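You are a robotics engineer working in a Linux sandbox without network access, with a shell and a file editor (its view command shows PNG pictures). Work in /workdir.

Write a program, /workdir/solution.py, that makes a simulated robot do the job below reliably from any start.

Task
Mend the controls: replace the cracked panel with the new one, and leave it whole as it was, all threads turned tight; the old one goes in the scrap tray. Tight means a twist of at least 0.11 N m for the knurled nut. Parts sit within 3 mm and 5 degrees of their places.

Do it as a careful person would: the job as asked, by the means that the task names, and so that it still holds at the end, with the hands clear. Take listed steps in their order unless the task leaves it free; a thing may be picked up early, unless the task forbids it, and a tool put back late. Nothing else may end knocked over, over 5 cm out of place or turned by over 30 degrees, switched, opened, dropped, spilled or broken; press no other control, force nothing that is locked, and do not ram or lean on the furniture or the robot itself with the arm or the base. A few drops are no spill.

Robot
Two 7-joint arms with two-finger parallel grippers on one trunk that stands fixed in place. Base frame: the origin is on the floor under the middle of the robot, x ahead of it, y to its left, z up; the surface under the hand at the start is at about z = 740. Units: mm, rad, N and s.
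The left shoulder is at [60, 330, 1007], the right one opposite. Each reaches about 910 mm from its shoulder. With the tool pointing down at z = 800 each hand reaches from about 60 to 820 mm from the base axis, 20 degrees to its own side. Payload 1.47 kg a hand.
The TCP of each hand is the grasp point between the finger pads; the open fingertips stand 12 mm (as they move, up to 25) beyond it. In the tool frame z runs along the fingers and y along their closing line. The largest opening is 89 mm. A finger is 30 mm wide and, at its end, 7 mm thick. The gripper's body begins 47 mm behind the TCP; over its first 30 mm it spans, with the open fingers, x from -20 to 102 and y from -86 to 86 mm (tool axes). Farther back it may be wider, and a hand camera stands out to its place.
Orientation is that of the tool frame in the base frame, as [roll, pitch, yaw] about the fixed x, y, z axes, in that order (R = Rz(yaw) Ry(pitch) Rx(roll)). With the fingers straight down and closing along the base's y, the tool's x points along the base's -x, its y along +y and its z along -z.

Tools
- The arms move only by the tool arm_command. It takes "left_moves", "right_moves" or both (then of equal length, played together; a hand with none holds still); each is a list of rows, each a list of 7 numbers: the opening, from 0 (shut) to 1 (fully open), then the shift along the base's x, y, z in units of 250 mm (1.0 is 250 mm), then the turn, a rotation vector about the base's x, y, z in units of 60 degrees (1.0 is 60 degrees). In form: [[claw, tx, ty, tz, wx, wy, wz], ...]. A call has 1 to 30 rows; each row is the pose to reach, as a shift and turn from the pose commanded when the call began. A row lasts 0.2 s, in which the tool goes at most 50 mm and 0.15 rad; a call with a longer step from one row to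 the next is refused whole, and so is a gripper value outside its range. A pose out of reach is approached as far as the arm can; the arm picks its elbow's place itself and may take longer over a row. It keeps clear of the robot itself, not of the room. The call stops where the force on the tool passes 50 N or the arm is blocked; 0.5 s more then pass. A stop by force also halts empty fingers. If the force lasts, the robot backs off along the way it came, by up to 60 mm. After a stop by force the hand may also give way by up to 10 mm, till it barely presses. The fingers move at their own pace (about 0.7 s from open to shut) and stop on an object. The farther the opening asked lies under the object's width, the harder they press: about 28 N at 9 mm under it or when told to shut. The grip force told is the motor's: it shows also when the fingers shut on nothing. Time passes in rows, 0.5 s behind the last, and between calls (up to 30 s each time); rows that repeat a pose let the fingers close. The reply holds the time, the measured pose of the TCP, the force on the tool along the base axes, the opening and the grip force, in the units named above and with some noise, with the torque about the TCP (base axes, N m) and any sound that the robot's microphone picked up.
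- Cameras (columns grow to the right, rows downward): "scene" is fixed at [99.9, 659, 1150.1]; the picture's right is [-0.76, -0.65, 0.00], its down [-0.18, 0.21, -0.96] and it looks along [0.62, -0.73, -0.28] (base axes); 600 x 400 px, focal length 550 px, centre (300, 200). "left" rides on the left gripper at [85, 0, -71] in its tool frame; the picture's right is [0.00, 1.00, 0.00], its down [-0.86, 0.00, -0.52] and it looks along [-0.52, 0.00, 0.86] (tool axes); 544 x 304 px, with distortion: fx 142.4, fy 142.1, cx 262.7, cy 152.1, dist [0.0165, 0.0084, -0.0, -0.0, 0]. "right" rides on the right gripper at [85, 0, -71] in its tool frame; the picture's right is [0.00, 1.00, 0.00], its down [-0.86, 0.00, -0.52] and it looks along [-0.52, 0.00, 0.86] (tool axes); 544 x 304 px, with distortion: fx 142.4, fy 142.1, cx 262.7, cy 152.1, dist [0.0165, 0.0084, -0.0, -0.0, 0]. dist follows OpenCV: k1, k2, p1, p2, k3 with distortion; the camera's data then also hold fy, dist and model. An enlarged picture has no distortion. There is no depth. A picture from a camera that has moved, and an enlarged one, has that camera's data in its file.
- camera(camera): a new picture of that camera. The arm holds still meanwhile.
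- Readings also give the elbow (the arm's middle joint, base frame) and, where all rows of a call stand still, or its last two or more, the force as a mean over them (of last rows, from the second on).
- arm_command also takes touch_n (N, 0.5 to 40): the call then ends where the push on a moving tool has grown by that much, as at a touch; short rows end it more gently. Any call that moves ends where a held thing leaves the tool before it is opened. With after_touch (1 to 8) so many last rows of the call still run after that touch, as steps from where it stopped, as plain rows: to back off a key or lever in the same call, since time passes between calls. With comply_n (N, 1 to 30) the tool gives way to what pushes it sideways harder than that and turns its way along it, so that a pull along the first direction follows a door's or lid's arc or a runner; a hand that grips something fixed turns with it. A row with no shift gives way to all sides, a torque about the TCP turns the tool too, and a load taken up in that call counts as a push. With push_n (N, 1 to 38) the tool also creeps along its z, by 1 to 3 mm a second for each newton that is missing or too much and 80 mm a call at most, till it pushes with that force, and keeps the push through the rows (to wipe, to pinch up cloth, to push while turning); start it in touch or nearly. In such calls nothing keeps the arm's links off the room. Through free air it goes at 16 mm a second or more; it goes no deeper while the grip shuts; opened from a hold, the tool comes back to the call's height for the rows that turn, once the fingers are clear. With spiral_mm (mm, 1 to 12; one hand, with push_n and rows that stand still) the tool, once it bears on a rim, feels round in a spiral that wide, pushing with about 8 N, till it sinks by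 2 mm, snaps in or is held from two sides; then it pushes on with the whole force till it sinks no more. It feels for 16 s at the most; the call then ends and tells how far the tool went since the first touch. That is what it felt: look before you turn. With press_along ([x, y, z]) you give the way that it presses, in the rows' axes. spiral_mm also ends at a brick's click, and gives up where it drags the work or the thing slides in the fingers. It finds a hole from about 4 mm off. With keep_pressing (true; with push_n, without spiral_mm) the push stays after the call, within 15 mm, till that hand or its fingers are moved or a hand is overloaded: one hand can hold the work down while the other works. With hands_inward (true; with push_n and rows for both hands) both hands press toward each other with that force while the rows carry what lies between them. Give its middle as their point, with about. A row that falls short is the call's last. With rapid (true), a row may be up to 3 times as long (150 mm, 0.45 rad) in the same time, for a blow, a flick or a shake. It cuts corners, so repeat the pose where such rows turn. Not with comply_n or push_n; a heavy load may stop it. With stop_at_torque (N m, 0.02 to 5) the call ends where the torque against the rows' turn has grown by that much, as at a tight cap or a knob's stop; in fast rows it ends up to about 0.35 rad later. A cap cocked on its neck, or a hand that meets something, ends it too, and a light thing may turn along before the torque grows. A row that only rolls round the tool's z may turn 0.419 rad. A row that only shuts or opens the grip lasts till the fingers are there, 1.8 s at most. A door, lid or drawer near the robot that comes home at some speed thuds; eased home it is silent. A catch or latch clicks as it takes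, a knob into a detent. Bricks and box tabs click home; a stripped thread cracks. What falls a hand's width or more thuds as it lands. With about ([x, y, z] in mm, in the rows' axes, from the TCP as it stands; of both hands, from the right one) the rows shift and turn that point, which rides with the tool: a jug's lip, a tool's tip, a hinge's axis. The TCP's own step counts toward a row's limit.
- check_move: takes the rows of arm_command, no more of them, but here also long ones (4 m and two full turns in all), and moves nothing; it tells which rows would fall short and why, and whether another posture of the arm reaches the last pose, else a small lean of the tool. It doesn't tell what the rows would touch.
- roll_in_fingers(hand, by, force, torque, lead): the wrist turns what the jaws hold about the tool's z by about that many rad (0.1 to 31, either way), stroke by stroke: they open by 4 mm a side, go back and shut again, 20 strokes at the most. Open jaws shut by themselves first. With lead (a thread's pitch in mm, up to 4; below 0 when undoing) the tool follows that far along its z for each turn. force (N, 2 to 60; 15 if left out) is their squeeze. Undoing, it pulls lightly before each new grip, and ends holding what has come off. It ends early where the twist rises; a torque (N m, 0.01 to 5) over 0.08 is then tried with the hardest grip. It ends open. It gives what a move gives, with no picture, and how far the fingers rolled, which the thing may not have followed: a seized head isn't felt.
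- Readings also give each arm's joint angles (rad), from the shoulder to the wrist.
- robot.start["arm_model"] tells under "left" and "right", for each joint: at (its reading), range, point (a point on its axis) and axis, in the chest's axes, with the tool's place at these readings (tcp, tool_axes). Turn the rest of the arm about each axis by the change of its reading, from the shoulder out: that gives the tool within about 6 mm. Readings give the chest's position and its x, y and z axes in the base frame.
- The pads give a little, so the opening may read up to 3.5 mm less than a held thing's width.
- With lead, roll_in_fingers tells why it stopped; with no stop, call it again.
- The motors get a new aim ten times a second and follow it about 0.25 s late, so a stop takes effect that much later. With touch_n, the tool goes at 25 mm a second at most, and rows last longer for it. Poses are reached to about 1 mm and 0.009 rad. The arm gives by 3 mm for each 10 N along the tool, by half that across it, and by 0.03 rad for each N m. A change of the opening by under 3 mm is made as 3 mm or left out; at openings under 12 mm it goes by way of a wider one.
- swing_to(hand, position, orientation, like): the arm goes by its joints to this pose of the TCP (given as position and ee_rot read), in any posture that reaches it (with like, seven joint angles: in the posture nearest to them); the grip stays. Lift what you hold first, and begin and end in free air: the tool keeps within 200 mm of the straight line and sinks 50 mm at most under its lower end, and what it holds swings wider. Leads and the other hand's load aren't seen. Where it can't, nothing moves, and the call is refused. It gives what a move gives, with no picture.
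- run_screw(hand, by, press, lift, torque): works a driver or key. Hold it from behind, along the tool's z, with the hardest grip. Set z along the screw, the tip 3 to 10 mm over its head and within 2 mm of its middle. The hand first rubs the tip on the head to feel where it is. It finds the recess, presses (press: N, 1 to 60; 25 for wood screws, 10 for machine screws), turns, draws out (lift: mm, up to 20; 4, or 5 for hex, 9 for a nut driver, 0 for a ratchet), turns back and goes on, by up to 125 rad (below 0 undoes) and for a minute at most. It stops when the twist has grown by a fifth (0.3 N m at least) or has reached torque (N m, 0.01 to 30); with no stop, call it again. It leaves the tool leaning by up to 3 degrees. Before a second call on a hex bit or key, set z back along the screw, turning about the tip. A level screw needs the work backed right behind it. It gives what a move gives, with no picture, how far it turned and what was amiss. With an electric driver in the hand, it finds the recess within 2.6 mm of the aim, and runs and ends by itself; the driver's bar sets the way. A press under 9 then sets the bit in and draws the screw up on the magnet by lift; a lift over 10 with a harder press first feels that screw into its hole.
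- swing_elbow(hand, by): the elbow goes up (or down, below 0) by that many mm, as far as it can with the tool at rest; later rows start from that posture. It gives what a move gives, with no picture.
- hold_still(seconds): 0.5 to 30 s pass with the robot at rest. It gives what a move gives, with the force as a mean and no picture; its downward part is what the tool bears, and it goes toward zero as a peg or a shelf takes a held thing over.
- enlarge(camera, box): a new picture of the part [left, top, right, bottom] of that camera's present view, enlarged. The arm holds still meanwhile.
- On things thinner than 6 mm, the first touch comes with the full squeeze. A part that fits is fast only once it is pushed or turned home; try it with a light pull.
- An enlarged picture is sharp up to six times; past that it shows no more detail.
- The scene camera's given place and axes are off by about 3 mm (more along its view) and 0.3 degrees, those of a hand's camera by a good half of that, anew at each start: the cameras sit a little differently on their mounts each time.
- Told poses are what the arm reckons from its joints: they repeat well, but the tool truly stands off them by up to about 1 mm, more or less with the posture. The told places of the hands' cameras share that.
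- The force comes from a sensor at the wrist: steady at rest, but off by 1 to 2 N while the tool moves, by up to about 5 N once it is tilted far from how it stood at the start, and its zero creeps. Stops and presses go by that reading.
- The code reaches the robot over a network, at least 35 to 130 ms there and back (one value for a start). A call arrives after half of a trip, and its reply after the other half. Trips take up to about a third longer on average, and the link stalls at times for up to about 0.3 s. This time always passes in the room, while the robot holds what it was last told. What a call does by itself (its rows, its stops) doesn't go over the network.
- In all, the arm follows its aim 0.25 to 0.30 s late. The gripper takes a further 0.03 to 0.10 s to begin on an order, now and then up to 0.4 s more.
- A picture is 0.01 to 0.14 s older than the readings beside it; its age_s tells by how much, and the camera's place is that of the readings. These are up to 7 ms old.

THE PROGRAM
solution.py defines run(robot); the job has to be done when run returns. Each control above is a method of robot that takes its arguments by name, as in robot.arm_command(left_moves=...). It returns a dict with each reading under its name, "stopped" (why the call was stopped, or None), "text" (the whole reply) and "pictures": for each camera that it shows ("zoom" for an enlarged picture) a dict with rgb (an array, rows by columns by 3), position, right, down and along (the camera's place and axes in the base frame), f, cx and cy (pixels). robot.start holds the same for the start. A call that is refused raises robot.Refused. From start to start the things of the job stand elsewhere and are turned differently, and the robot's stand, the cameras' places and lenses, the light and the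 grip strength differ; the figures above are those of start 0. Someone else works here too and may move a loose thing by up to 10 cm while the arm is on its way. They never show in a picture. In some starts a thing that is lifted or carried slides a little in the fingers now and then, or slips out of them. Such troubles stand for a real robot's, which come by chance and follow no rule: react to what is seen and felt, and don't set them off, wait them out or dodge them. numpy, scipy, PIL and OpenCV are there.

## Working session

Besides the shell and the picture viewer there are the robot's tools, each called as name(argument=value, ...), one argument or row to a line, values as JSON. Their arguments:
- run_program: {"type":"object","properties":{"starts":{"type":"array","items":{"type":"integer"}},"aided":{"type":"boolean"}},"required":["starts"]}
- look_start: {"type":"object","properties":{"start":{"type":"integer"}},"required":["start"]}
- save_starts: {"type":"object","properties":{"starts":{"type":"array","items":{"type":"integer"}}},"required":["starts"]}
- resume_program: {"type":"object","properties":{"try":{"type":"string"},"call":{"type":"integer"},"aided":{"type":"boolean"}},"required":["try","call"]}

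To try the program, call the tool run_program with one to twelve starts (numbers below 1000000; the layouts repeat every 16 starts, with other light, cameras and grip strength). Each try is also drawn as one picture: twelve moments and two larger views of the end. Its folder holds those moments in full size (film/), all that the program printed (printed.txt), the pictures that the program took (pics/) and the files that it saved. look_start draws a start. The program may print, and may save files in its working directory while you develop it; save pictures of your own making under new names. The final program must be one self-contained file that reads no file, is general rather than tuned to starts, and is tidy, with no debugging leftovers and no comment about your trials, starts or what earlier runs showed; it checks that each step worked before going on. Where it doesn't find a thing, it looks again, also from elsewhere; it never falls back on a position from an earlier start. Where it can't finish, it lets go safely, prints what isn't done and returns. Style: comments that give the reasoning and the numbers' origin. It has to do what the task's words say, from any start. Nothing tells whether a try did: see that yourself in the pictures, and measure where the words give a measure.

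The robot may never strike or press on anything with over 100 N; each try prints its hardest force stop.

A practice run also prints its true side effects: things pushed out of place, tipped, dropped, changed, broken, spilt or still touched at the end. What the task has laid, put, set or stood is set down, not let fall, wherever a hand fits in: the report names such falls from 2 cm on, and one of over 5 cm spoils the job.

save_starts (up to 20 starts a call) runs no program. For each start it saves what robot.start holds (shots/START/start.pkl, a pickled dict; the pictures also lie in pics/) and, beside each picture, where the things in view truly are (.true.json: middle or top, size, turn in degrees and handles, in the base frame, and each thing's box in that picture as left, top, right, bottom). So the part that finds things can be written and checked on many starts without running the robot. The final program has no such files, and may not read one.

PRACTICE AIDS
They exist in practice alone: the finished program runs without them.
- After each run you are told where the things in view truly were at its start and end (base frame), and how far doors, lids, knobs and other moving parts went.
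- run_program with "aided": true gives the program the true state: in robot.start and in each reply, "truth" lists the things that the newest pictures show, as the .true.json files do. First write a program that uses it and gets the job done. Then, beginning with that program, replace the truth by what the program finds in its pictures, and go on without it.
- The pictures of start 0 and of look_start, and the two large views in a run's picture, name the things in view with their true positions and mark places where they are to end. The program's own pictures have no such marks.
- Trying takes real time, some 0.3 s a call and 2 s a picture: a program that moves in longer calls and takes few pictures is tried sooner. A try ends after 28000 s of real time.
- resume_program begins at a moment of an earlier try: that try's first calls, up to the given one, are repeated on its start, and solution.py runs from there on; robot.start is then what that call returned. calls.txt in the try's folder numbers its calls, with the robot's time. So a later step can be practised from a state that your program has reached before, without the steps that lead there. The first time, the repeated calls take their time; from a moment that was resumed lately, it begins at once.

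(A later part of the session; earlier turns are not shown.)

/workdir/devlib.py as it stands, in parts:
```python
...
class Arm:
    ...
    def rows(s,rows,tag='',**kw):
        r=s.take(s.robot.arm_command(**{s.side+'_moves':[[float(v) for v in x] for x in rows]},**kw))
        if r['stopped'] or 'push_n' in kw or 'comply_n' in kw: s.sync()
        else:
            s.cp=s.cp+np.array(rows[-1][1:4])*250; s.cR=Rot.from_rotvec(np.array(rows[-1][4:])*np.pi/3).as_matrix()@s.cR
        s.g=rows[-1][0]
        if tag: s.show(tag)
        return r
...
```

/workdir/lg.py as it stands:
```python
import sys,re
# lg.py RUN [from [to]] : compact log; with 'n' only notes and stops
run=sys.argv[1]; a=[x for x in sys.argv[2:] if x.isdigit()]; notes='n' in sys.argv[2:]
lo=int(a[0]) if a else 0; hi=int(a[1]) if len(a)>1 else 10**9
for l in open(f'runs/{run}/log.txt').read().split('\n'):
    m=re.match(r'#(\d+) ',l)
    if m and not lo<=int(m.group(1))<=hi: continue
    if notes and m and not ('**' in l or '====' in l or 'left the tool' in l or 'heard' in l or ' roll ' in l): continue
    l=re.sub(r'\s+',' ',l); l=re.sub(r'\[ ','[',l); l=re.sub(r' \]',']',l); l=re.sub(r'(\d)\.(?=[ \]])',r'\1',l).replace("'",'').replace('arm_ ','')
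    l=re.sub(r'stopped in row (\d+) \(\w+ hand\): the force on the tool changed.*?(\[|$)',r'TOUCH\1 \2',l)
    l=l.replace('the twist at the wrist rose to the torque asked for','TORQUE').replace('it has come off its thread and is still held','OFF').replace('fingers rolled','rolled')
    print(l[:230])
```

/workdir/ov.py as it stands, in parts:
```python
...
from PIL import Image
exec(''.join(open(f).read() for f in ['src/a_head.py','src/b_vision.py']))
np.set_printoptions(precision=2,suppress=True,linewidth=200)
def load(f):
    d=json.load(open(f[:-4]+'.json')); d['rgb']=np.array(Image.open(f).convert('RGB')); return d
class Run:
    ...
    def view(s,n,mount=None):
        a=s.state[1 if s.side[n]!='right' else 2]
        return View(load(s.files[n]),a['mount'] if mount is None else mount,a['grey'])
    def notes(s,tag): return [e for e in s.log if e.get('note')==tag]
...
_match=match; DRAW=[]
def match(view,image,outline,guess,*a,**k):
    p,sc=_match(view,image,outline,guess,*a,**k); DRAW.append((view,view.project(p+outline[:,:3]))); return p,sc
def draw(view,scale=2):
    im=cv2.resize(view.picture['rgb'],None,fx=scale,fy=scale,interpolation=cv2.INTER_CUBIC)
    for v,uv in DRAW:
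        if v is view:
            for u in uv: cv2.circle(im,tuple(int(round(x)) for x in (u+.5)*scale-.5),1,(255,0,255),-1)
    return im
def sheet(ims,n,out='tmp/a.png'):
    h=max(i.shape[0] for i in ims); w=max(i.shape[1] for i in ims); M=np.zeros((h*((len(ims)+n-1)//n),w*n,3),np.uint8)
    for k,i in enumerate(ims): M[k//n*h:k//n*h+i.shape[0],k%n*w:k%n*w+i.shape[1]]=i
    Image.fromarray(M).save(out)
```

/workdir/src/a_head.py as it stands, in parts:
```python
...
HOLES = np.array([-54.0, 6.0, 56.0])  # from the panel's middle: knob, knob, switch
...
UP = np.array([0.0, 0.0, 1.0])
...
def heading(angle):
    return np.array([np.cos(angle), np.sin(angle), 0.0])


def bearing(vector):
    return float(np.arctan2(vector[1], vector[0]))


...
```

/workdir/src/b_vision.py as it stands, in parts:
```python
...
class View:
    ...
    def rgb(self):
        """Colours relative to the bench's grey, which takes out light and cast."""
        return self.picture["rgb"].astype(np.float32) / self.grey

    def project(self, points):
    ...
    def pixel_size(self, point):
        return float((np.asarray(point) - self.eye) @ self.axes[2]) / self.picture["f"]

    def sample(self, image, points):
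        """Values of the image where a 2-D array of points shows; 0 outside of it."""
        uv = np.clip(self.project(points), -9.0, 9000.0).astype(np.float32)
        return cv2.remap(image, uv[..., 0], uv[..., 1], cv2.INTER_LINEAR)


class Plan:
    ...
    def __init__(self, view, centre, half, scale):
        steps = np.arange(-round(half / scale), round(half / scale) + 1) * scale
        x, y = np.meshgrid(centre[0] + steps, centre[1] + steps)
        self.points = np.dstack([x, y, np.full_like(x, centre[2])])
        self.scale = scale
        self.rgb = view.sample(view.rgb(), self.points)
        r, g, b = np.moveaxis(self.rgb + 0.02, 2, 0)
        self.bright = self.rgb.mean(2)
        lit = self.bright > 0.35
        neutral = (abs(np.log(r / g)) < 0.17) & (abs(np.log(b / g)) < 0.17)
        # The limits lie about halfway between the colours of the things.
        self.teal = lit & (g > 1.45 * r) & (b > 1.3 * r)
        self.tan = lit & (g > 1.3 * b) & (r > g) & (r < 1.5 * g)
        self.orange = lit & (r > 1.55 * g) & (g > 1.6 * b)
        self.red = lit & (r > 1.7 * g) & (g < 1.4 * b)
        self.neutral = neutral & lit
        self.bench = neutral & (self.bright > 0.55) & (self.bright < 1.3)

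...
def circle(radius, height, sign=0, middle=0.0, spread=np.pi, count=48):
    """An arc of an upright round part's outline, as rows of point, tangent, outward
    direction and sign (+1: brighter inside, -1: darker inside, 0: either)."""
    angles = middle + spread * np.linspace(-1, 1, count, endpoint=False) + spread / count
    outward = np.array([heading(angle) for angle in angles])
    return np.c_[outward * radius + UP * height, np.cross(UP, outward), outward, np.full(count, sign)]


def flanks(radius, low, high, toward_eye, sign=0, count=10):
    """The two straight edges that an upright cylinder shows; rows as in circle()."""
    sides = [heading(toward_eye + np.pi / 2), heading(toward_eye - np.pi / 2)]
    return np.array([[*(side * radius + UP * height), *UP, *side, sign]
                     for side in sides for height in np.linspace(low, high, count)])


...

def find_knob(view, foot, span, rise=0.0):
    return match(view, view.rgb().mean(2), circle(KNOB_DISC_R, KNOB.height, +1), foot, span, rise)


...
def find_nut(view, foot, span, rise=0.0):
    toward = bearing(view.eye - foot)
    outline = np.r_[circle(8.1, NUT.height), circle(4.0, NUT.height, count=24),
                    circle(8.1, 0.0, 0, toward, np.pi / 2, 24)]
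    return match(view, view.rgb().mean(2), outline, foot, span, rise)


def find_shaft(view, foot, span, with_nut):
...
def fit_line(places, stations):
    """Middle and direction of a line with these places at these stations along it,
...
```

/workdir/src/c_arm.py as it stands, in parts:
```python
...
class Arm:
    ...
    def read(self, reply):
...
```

View /workdir/tmp/a.png

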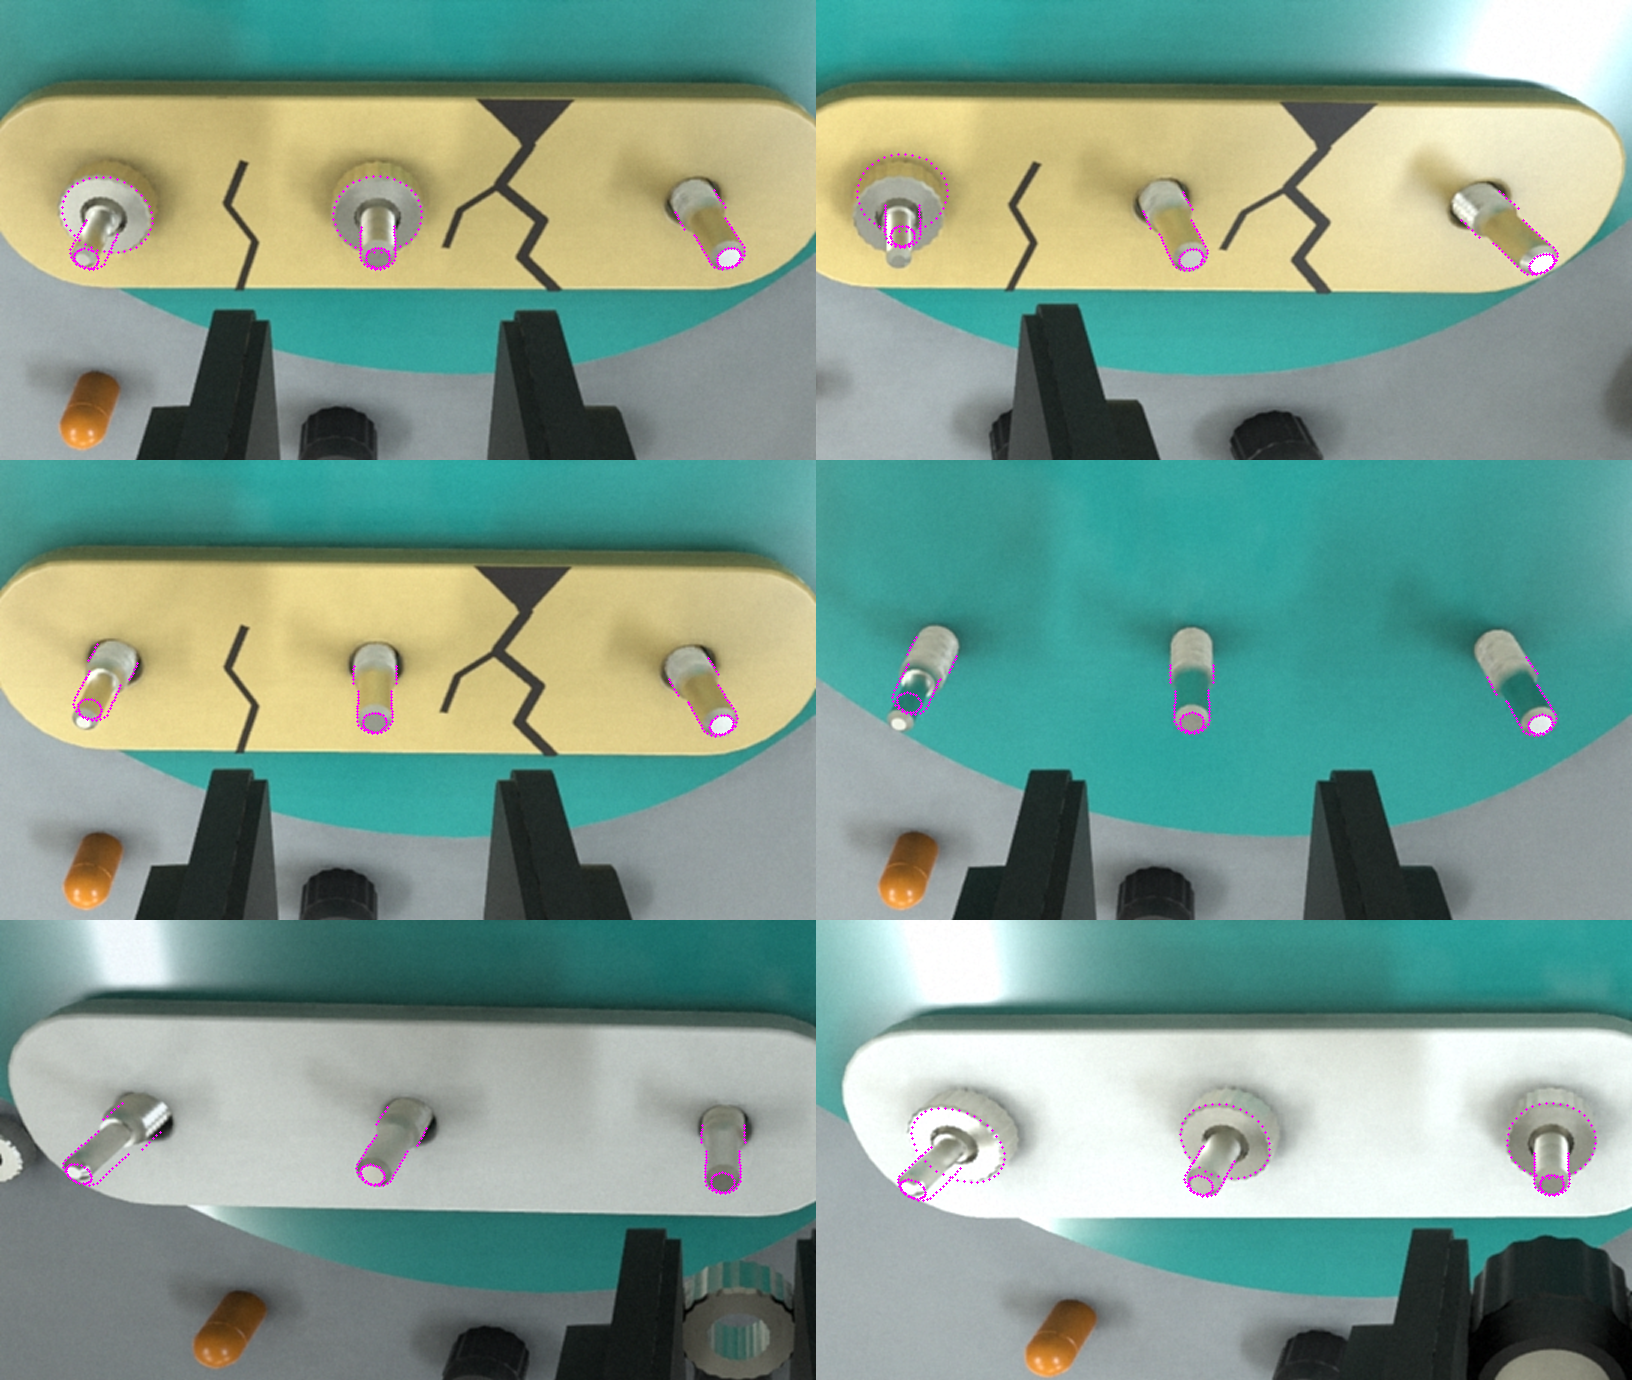

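```bash
cd /workdir && python lg.py 015_start9 259 267 | cut -c1-190; python lg.py 015_start6 206 213 | grep -E "roll" | cut -c1-190;  python lg.py 015_start6 341 342 | cut -c1-330; python lg.py 015_start6 214 240 n | cut -c1-150; python lg.py 015_start9 186 212 n | cut -c1-150; grep -h "heard" runs/015_start*/log.txt | grep -o "heard: [a-z ,]*" | sort | uniq -c; grep -c "left the tool" runs/015_start*/log.txt
cat > t1.py <<'E'
from ov import *
ims=[]
for run,lo,hi in (('015_start6',214,239),('015_start9',186,211)):
  R=Run(run)
  for e in R.log:
    if not lo<=e['n']<=hi or e.get('note') not in ('part','held','posts'): continue
    v=R.view(e['n']); k=e['k']
    if e['note']=='posts':
        post=lambda i,h=0:k['middle']+heading(k['direction'])*HOLES[i]+UP*h
        for i in range(3): find_shaft(v,post(i),4,k['nut_on'][i])
    else: find_nut(v,k['foot'],5 if e['note']=='part' else 4)
    ims.append(draw(v,1.1))
sheet(ims,3)
E
python t1.py
```

```text
#259 1232.0 l 20 [-0 -0 -19.02] {touch_n: 2.5} p=[572 151 823.7] yaw=-172.2 t=[-3 -7] f=[-0.1 0.2 -0.3] gap=15.5 TOUCH16 
#259 ** nut on [0.3 0.27 1.32] [-0.1 0.2 -0.3] TOUCH16 
#260 1293.5 roll l {by: 31, lead: 1.25, force: 20, torque: 0.17} p=[571 151.5 819.7] yaw=-32.5 t=[-0 -0] f=[0 0.1 -0.2] gap=24.8 [rolled: 19.548, strokes: 7]
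#261 1294.9 l 4 [0.38 -0.42 0] p=[571 151.4 819.7] yaw=-32.5 t=[-0 -0] f=[-0.1 0.1 -0.2] gap=24.8 
#262 1296.3 l 4 [0.38 -0.37 0] p=[572.5 151.1 819.6] yaw=-32.5 t=[-1 -1] f=[0.1 0 -0.2] gap=24.8 
#263 1297.7 l 4 [-0.44 -0.2 0.06] p=[571.5 150.7 819.5] yaw=-32.5 t=[-0 -0] f=[0.2 0.1 -0.2] gap=24.8 
#264 1366.9 roll l {by: 31, lead: 1.25, force: 20, torque: 0.17} p=[570.6 150.8 817.1] yaw=-32.9 t=[9 4] f=[0.1 0.2 -0.4] gap=24.8 [rolled: 18.85, strokes: 7]
#265 1368.3 l 4 [0.6 -0.04 0] p=[570.8 150.9 817.1] yaw=-32.9 t=[1 1] f=[0 0 -0.4] gap=24.8 
#266 1369.7 l 4 [0.49 -0.09 0] p=[572.3 150.4 817] yaw=-32.9 t=[1 1] f=[-0.1 -0.1 -0.5] gap=24.8 
#267 1392.9 roll l {by: 31, lead: 1.25, force: 20, torque: 0.17} p=[570.8 151.1 817] yaw=68.3 t=[-4 -1] f=[0 0 -0.4] gap=24.8 TORQUE [rolled: 2.112, strokes: 3]
#267 ** nut rolled [-0.9 0.37 -5.38] TORQUE
#207 936.8 roll l {by: 31, lead: 1.25, force: 20, torque: 0.17} p=[535.7 141.6 818.8] yaw=18.1 t=[16 -3] f=[-0.4 -0.3 -0.3] gap=24.8 [rolled: 18.675, strokes: 7]
#210 1007.2 roll l {by: 31, lead: 1.25, force: 20, torque: 0.17} p=[535.7 141.6 814.9] yaw=-32.0 t=[3 -2] f=[-0.8 -0.6 -0.2] gap=24.8 [rolled: 19.722, strokes: 7]
#213 1041.2 roll l {by: 31, lead: 1.25, force: 20, torque: 0.17} p=[535.2 141 815.2] yaw=122.6 t=[-4 -0] f=[-1.1 -0.7 -0.2] gap=25.2 TORQUE [rolled: 3.194, strokes: 4]
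#213 ** nut rolled [-0.52 0.35 -7.18] TORQUE
#341 1529.6 l 11 [0 0 0] {push_n: 12, spiral_mm: 3} p=[515.9 251.6 823.5] yaw=-172.2 t=[-0 0] f=[-0.9 -0.3 0.6] gap=12.0 stopped in row 11 (left hand): it sank and bears again, or is held from two sides; the commanded pose is now 
#341 ** cap spiral [-2.29 2.4 -0.48] [-0.9 -0.3 0.6] stopped in row 11 (left hand): it sank and bears again, or is held from two sides; the commanded pose is now the measured one
#342 1532.0 l 9 [0 0 0] {push_n: 20, comply_n: 2} p=[516.9 251.7 819.9] yaw=-172.3 t=[16 1] f=[-3.5 0.3 19.5] gap=12.0 
#342 ** cap pushed [-1.29 2.5 -4.08] [-3.5 0.3 19.5] False
#214 ==== fit nut 1
#218 ** part nut [-1.33 -0.45] 0.388
#231 ** posts [[-0.64 0.35] [-0.13 0.12] [0.85 -0.4]] [0.510 0.616 0.416] 0.542
#232 ** held nut [0.59 0.12 -0] 0.411 [-1.57 0.5 2.11]
#239 ** nut on [0.22 0.15 10.32] [-1.1 -0.9 0.3] TOUCH7 
#240 ** nut spiral [-2.58 0.55 -0.98] [-0.3 -0.7 0.2] stopped in row 9 (left hand): it sank and bears again, or is held from two sides; the commanded 
#189 ** part nut [-0.42 -0.57] 0.334
#203 ** posts [[0.03 0.13] [0.35 -0.07] [-0.52 1.88]] [0.541 0.636 0.432] 1.30
#204 ** held nut [-2.82 0.66 -0.02] 0.352 [0.27 0.95 -5.25]
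#211 ** nut on [-0.34 -0.04 14.32] [0.1 0 0.4] TOUCH4 
#212 ** nut spiral [4.06 1.76 0.62] [0.5 -0.2 0.9] stopped in row 9 (left hand): it sank and bears again, or is held from two sides; the commanded pos
     12 heard: pop
     11 heard: snap
runs/015_start0/log.txt:0
runs/015_start15/log.txt:0
runs/015_start6/log.txt:0
runs/015_start9/log.txt:0
```

View /workdir/tmp/a.png

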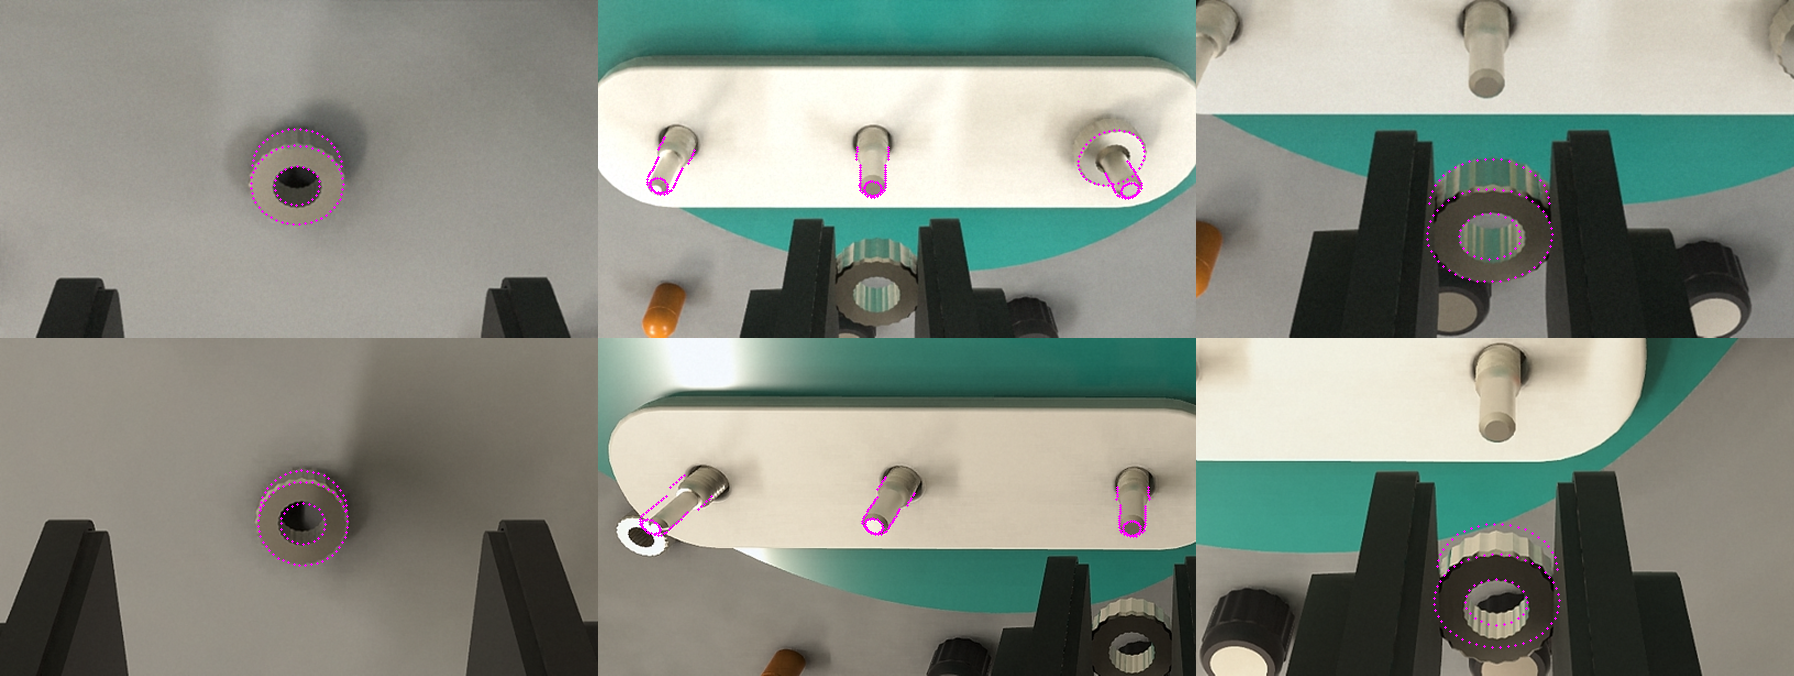

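```bash
cd /workdir && cat > dist.py <<'E'
import sys,glob,pickle,numpy as np
from scipy.spatial.transform import Rotation
np.set_printoptions(precision=0,suppress=True)
for d in sorted(glob.glob(f'runs/{sys.argv[1]}_start*'),key=lambda s:int(s.split('start')[1])):
    log=pickle.load(open(d+'/log.pkl','rb'))['log']; out=[]; last={}; held={}
    for e in log:
        if 'call' not in e: continue
        r=e['reply']; T=[t for t in r.get('truth',[]) if 'centre' in t]
        if 'left the tool' in (r.get('stopped') or ''): out.append(f"#{e['n']} LEFT-TOOL")
        if 'left_position' not in r: continue
        for t in T:
            if t['name'] in('new panel','scrap tray','guitar body','panel rest','cracked panel'):
                c=np.array(t['centre']); p=last.get(t['name']); last[t['name']]=c
                near=min(np.linalg.norm(c-r[s+'_position']) if r[s+'_grasp_force']>5 else 999 for s in('left','right'))
                if p is not None and np.linalg.norm(c-p)>8 and near>70 and abs(c[2]-p[2])<3: out.append(f"#{e['n']} MOVED {t['name']} {c-p}")
        s=e['side']
        if r[s+'_grasp_force']>5 and r[s+'_finger_gap']>5 and T:
            R=Rotation.from_euler('xyz',r[s+'_ee_rot']).as_matrix(); P=np.array(r[s+'_position'])
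            w={'nut':16,'knob':22.8,'tip':12.4,'panel':42}
            C=[t for t in T if abs(w.get(t['name'].split()[-1],0)-r[s+'_finger_gap'])<2.5]
            if not C: continue
            t=min(C,key=lambda t:np.linalg.norm(t['centre']-P)); o=(t['centre']-P)@R
            if np.linalg.norm(o)>(60 if 'panel' in t['name'] else 30): continue
            h=held.get(s)
            if h is not None and (np.linalg.norm(o-h[0])>2.4 or abs(t['tilt']-h[1])>3) and 'push_n' not in e['opts']: out.append(f"#{e['n']} slide {t['name']} {o-h[0]} tilt {t['tilt']}")
            held[s]=(o,t['tilt'])
        else: held[s]=None
    print(d[5:],'; '.join(out))
E
python dist.py 015; python - <<'E'
import pickle,numpy as np
log=pickle.load(open('/workdir/runs/015_start9/log.pkl','rb'))['log']
for e in log:
    if 'call' in e and 194<=e['n']<=212:
        r=e['reply']; print(e['n'],e['call'],r.get('left_position'),r.get('left_finger_gap'),[(t['centre'],t['tilt']) for t in r.get('truth',[]) if 'nut' in t['name'] and 'centre' in t][:3])
E
```

```text
015_start0 
015_start6 
015_start9 #202 slide knurled nut [0. 0. 1.] tilt 15
015_start15 
194 arm_command [418.7, -10.9, 767.7] 30.3 [([423.0, 228.0, 743.0], 0), ([518.0, 206.0, 743.0], 0), ([418.0, -11.0, 743.0], 0)]
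195 arm_command [418.7, -10.9, 767.7] 30.3 [([423.0, 228.0, 743.0], 0), ([518.0, 206.0, 743.0], 0), ([418.0, -11.0, 743.0], 0)]
196 arm_command [418.7, -10.9, 767.7] 30.3 [([423.0, 228.0, 743.0], 0), ([518.0, 206.0, 743.0], 0), ([418.0, -11.0, 743.0], 0)]
197 arm_command [418.7, -11.2, 767.9] 30.3 [([423.0, 228.0, 743.0], 0), ([518.0, 206.0, 743.0], 0), ([418.0, -11.0, 743.0], 0)]
198 arm_command [419.1, -11.2, 767.9] 30.3 [([423.0, 228.0, 743.0], 0), ([518.0, 206.0, 743.0], 0), ([418.0, -11.0, 743.0], 0)]
199 arm_command [418.7, -12.4, 768.1] 15.5 [([423.0, 228.0, 743.0], 0), ([518.0, 206.0, 743.0], 0), ([419.0, -13.0, 743.0], 0)]
200 arm_command [417.2, -9.7, 859.8] 15.5 [([423.0, 228.0, 743.0], 0), ([518.0, 206.0, 743.0], 0), ([417.0, -10.0, 835.0], 0)]
201 arm_command [417.9, -11.4, 865.2] 15.5 [([423.0, 228.0, 743.0], 0), ([518.0, 206.0, 743.0], 0), ([418.0, -12.0, 841.0], 0)]
202 arm_command [587.7, 42.4, 864.7] 15.5 [([423.0, 228.0, 743.0], 0), ([518.0, 206.0, 743.0], 0), ([582.0, 41.0, 840.0], 15)]
203 enlarge None None [([423.0, 228.0, 743.0], 0), ([518.0, 206.0, 743.0], 0), ([582.0, 41.0, 840.0], 15)]
204 enlarge None None [([423.0, 228.0, 743.0], 0), ([518.0, 206.0, 743.0], 0), ([582.0, 41.0, 840.0], 15)]
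205 arm_command [587.3, 41.4, 837.7] 15.5 [([423.0, 228.0, 743.0], 0), ([518.0, 206.0, 743.0], 0), ([581.0, 40.0, 813.0], 15)]
206 arm_command [587.0, 42.3, 837.8] 15.5 [([423.0, 228.0, 743.0], 0), ([518.0, 206.0, 743.0], 0), ([581.0, 41.0, 814.0], 15)]
207 arm_command [587.0, 42.3, 837.7] 15.5 [([423.0, 228.0, 743.0], 0), ([518.0, 206.0, 743.0], 0), ([581.0, 41.0, 814.0], 15)]
208 arm_command [587.4, 41.4, 836.8] 15.5 [([423.0, 228.0, 743.0], 0), ([518.0, 206.0, 743.0], 0), ([581.0, 41.0, 813.0], 15)]
209 arm_command [588.0, 42.7, 837.6] 15.5 [([423.0, 228.0, 743.0], 0), ([518.0, 206.0, 743.0], 0), ([582.0, 42.0, 814.0], 15)]
210 arm_command [586.7, 42.3, 837.6] 15.5 [([423.0, 228.0, 743.0], 0), ([518.0, 206.0, 743.0], 0), ([581.0, 41.0, 813.0], 14)]
211 arm_command [587.0, 42.1, 836.7] 15.5 [([423.0, 228.0, 743.0], 0), ([518.0, 206.0, 743.0], 0), ([581.0, 41.0, 813.0], 14)]
212 arm_command [591.4, 43.9, 823.0] 15.5 [([423.0, 228.0, 743.0], 0), ([518.0, 206.0, 743.0], 0), ([586.0, 43.0, 799.0], 0)]
```

```bash
cd /workdir && python - <<'E'
s=open('src/b_vision.py').read()
a=s.index('def match('); b=s.index('def find_knob')
s=s[:a]+'''def edge_slopes(view, image, around):
    """Change of each channel per mm, along the picture's columns and rows."""
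    size = view.pixel_size(around)
    smooth = np.atleast_3d(cv2.GaussianBlur(image, (0, 0), max(0.8, BLUR / size)))
    return [np.ascontiguousarray(slope / size) for slope in np.gradient(smooth, axis=(1, 0))]


def edge_share(view, slopes, outline, places):
    """For each place, how much of the outline lies on edges that run its way (-1 to 1).

    Edges across the outline count against it, so that knurls and grain give nothing,
    and strength saturates, so that glints don't outvote shape.
    """
    points, tangents, outward, signs = outline[:, :3], outline[:, 3:6], outline[:, 6:9], outline[:, 9]
    points_there = places.mean(0) + points
    uv = view.project(points_there)
    along = view.project(points_there + 0.1 * tangents) - uv
    normals = along[:, ::-1] * [1, -1] / np.linalg.norm(along, axis=1, keepdims=True)
    normals *= np.sign(((view.project(points_there + 0.1 * outward) - uv) * normals).sum(1))[:, None]
    nu, nv = normals.T[..., None].astype(np.float32)
    du, dv = (np.atleast_3d(values) for values in view.sample(places[:, None] + points, *slopes))
    outwards, lengthwise = du * nu + dv * nv, du * nv - dv * nu
    edge, cross = (np.sqrt((values ** 2).mean(-1)) for values in (outwards, lengthwise))
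    directed = np.where(signs == 0, edge, -signs * outwards.mean(-1))
    return ((directed - CROSS * cross) / (np.hypot(edge, cross) + KNEE)).mean(1)


def match(view, image, outline, guess, span, turn=0.0, rise=0.0):
    """Slide an outline over the image: up to `span` sideways, `turn` about the upright
    and `rise` in height.  Returns the best place, its turn and its edge_share()."""
    slopes = edge_slopes(view, image, guess)
    radius = np.linalg.norm(outline[:, :2], axis=1).max()
    # Height is searched along the line of sight, where only the size changes.
    sight = guess + outline[:, :3].mean(0) - view.eye
    sight /= sight[2]
    best, angle = np.array(guess, float), 0.0
    for limit, step in ((np.inf, 0.4), (0.4, 0.1), (0.1, 0.033)):
        def steps(reach):
            count = int(min(reach, limit) / step + 0.5)
            return np.arange(-count, count + 1) * step

        grid = best + np.stack(np.meshgrid(steps(span), steps(span), [0.0]), -1).reshape(-1, 3)
        trials = []
        for trial_angle in angle + steps(turn * radius) / radius:
            turned = turned_outline(outline, UP * trial_angle)
            for places in (grid + sight * height for height in 5 * steps(rise / 5)):
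                scores = edge_share(view, slopes, turned, places)
                trials.append((scores.max(), places[scores.argmax()], trial_angle))
        score, best, angle = max(trials, key=lambda trial: trial[0])
    return best, float(angle), float(score)


def turned_outline(outline, turn, shift=np.zeros(3)):
    vectors = Rotation.from_rotvec(turn).apply(outline[:, :9].reshape(-1, 3)).reshape(-1, 9)
    return np.c_[vectors[:, :3] + shift, vectors[:, 3:], outline[:, 9]]


BLUR, KNEE, CROSS = 0.25, 0.1, 1.0


'''+s[b:]
s=s.replace('''    def sample(self, image, points):
        """Values of the image where a 2-D array of points shows; 0 outside of it."""
        uv = np.clip(self.project(points), -9.0, 9000.0).astype(np.float32)
        return cv2.remap(image, uv[..., 0], uv[..., 1], cv2.INTER_LINEAR)
''','''    def sample(self, points, *images):
        """Values of each image where a 2-D array of points shows; 0 outside of it."""
        uv = np.clip(self.project(points), -9.0, 9000.0).astype(np.float32)
        return [cv2.remap(image, uv, None, cv2.INTER_LINEAR) for image in images]
''').replace("self.rgb = view.sample(view.rgb(), self.points)","self.rgb, = view.sample(self.points, view.rgb())")
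open('src/b_vision.py','w').write(s)
s=open('ov.py').read()
s=s.replace("p,sc=_match(view,image,outline,guess,*a,**k); DRAW.append((view,view.project(p+outline[:,:3]))); return p,sc","p,an,sc=_match(view,image,outline,guess,*a,**k); DRAW.append((view,view.project(p+turned_outline(outline,UP*an)[:,:3]))); return p,an,sc")
open('ov.py','w').write(s)
E
cat > t1.py <<'E'
from ov import *
import ov
def shaft(r,rd,toward,nut,top=28,ch=1):
    o=[circle(rd,top,count=24),flanks(r,18,26.5,toward),circle(r,top-ch,0,toward+np.pi,np.pi/2,12)]
    return np.concatenate(o)
D=[]
for s in (0,6,9,15):
  R=Run(f'015_start{s}')
  for e in R.notes('posts'):
    if not any(e['k']['cap_on']): D.append((R.view(e['n']),e['k']))
print(len(D))
# reference: line through the two knob shafts, then scan sizes at each post
acc={}
for v,k in D:
    post=lambda i,h=0:k['middle']+heading(k['direction'])*HOLES[i]+UP*h
    im=v.rgb(); P=[match(v,im,shaft(r,rd,bearing(v.eye-post(i)),0),post(i),1.8) for i,(r,rd) in enumerate([(3,2),(3,2),(2.25,1.25)])]
    m,d,off=fit_line([p[0] for p in P],HOLES); acc.setdefault('st',[]).append([(p[0]-m)@heading(d) for p in P]+[(p[0]-m)@heading(d+np.pi/2) for p in P])
    for i in (1,2):
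        p=P[i][0][None]; sl=edge_slopes(v,im,p[0]); t=bearing(v.eye-p[0])
        for r in np.arange(1.75,3.5,.25): acc.setdefault((i,'flank',r),[]).append(edge_share(v,sl,flanks(r,18,26,t),p)[0])
        for r in np.arange(1,2.6,.25): acc.setdefault((i,'disc',r),[]).append(edge_share(v,sl,circle(r,28),p)[0])
        for r in np.arange(1.75,3.5,.25): acc.setdefault((i,'shoulder near',r),[]).append(edge_share(v,sl,circle(r,27,0,t,1.3),p)[0])
        for r in np.arange(1.75,3.5,.25): acc.setdefault((i,'shoulder far',r),[]).append(edge_share(v,sl,circle(r,27,0,t+np.pi,1.3),p)[0])
        if k['nut_on'][i]:
            for r in np.arange(7.4,8.9,.2): acc.setdefault((i,'nut',round(r,1)),[]).append(edge_share(v,sl,circle(r,14),p)[0])
            for r in np.arange(3.5,4.9,.2): acc.setdefault((i,'nut hole',round(r,1)),[]).append(edge_share(v,sl,circle(r,14,0,t,2),p)[0])
            for r in np.arange(7.4,8.9,.2): acc.setdefault((i,'nutfoot',round(r,1)),[]).append(edge_share(v,sl,circle(r,8,0,t,1.4),p)[0])
        else:
            for r in np.arange(3.5,4.6,.2): acc.setdefault((i,'bush',round(r,1)),[]).append(edge_share(v,sl,flanks(r,9,15,t),p)[0])
            for r in np.arange(3.5,5.1,.2): acc.setdefault((i,'hole',round(r,1)),[]).append(edge_share(v,sl,circle(r,8,0,t,1.6),p)[0])
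print(np.median(acc['st'],0),np.std(acc.pop('st'),0))
out={}
for (i,n,r),v in acc.items(): out.setdefault((i,n),[]).append(f'{r}:{np.mean(v):.2f}')
for k,v in out.items(): print(k,' '.join(v))
E
time python t1.py
```

```text
36
[-53.9    5.85  56.06   0.09  -0.21   0.11] [0.19 0.14 0.31 0.08 0.18 0.1 ]
(1, 'flank') 1.75:0.15 2.0:0.17 2.25:0.19 2.5:0.31 2.75:0.52 3.0:0.59 3.25:0.46
(1, 'disc') 1.0:0.02 1.25:0.12 1.5:0.35 1.75:0.53 2.0:0.56 2.25:0.46 2.5:0.38
(1, 'shoulder near') 1.75:0.40 2.0:0.12 2.25:-0.06 2.5:0.11 2.75:0.41 3.0:0.51 3.25:0.41
(1, 'shoulder far') 1.75:0.10 2.0:0.27 2.25:0.40 2.5:0.52 2.75:0.61 3.0:0.68 3.25:0.64
(1, 'nut') 7.4:0.27 7.6:0.33 7.8:0.34 8.0:0.33 8.2:0.35 8.4:0.34 8.6:0.29 8.8:0.22
(1, 'nut hole') 3.5:0.44 3.7:0.50 3.9:0.56 4.1:0.54 4.3:0.43 4.5:0.26 4.7:0.10 4.9:-0.01
(1, 'nutfoot') 7.4:0.14 7.6:0.20 7.8:0.23 8.0:0.18 8.2:0.16 8.4:0.20 8.6:0.31 8.8:0.39
(2, 'flank') 1.75:0.36 2.0:0.60 2.25:0.68 2.5:0.53 2.75:0.15 3.0:-0.04 3.25:-0.04
(2, 'disc') 1.0:0.60 1.25:0.57 1.5:0.40 1.75:0.23 2.0:0.16 2.25:0.12 2.5:0.11
(2, 'shoulder near') 1.75:0.06 2.0:0.31 2.25:0.38 2.5:0.26 2.75:0.09 3.0:-0.05 3.25:-0.11
(2, 'shoulder far') 1.75:0.34 2.0:0.46 2.25:0.54 2.5:0.44 2.75:0.28 3.0:0.12 3.25:0.04
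(2, 'nut') 7.4:0.26 7.6:0.37 7.8:0.41 8.0:0.40 8.2:0.38 8.4:0.39 8.6:0.35 8.8:0.27
(2, 'nut hole') 3.5:0.12 3.7:0.30 3.9:0.60 4.1:0.74 4.3:0.79 4.5:0.76 4.7:0.64 4.9:0.35
(2, 'nutfoot') 7.4:0.04 7.6:0.02 7.8:0.06 8.0:0.17 8.2:0.29 8.4:0.35 8.6:0.31 8.8:0.19
(1, 'bush') 3.5:0.12 3.7:0.38 3.9:0.44 4.1:0.35 4.3:0.17 4.5:0.05
(1, 'hole') 3.5:0.21 3.7:0.33 3.9:0.42 4.1:0.47 4.3:0.46 4.5:0.36 4.7:0.30 4.9:0.36
(2, 'bush') 3.5:0.12 3.7:0.34 3.9:0.41 4.1:0.32 4.3:0.15 4.5:0.04
(2, 'hole') 3.5:0.11 3.7:0.16 3.9:0.20 4.1:0.27 4.3:0.30 4.5:0.31 4.7:0.31 4.9:0.34
real	0m2.509s
user	0m2.328s
sys	0m0.315s
```

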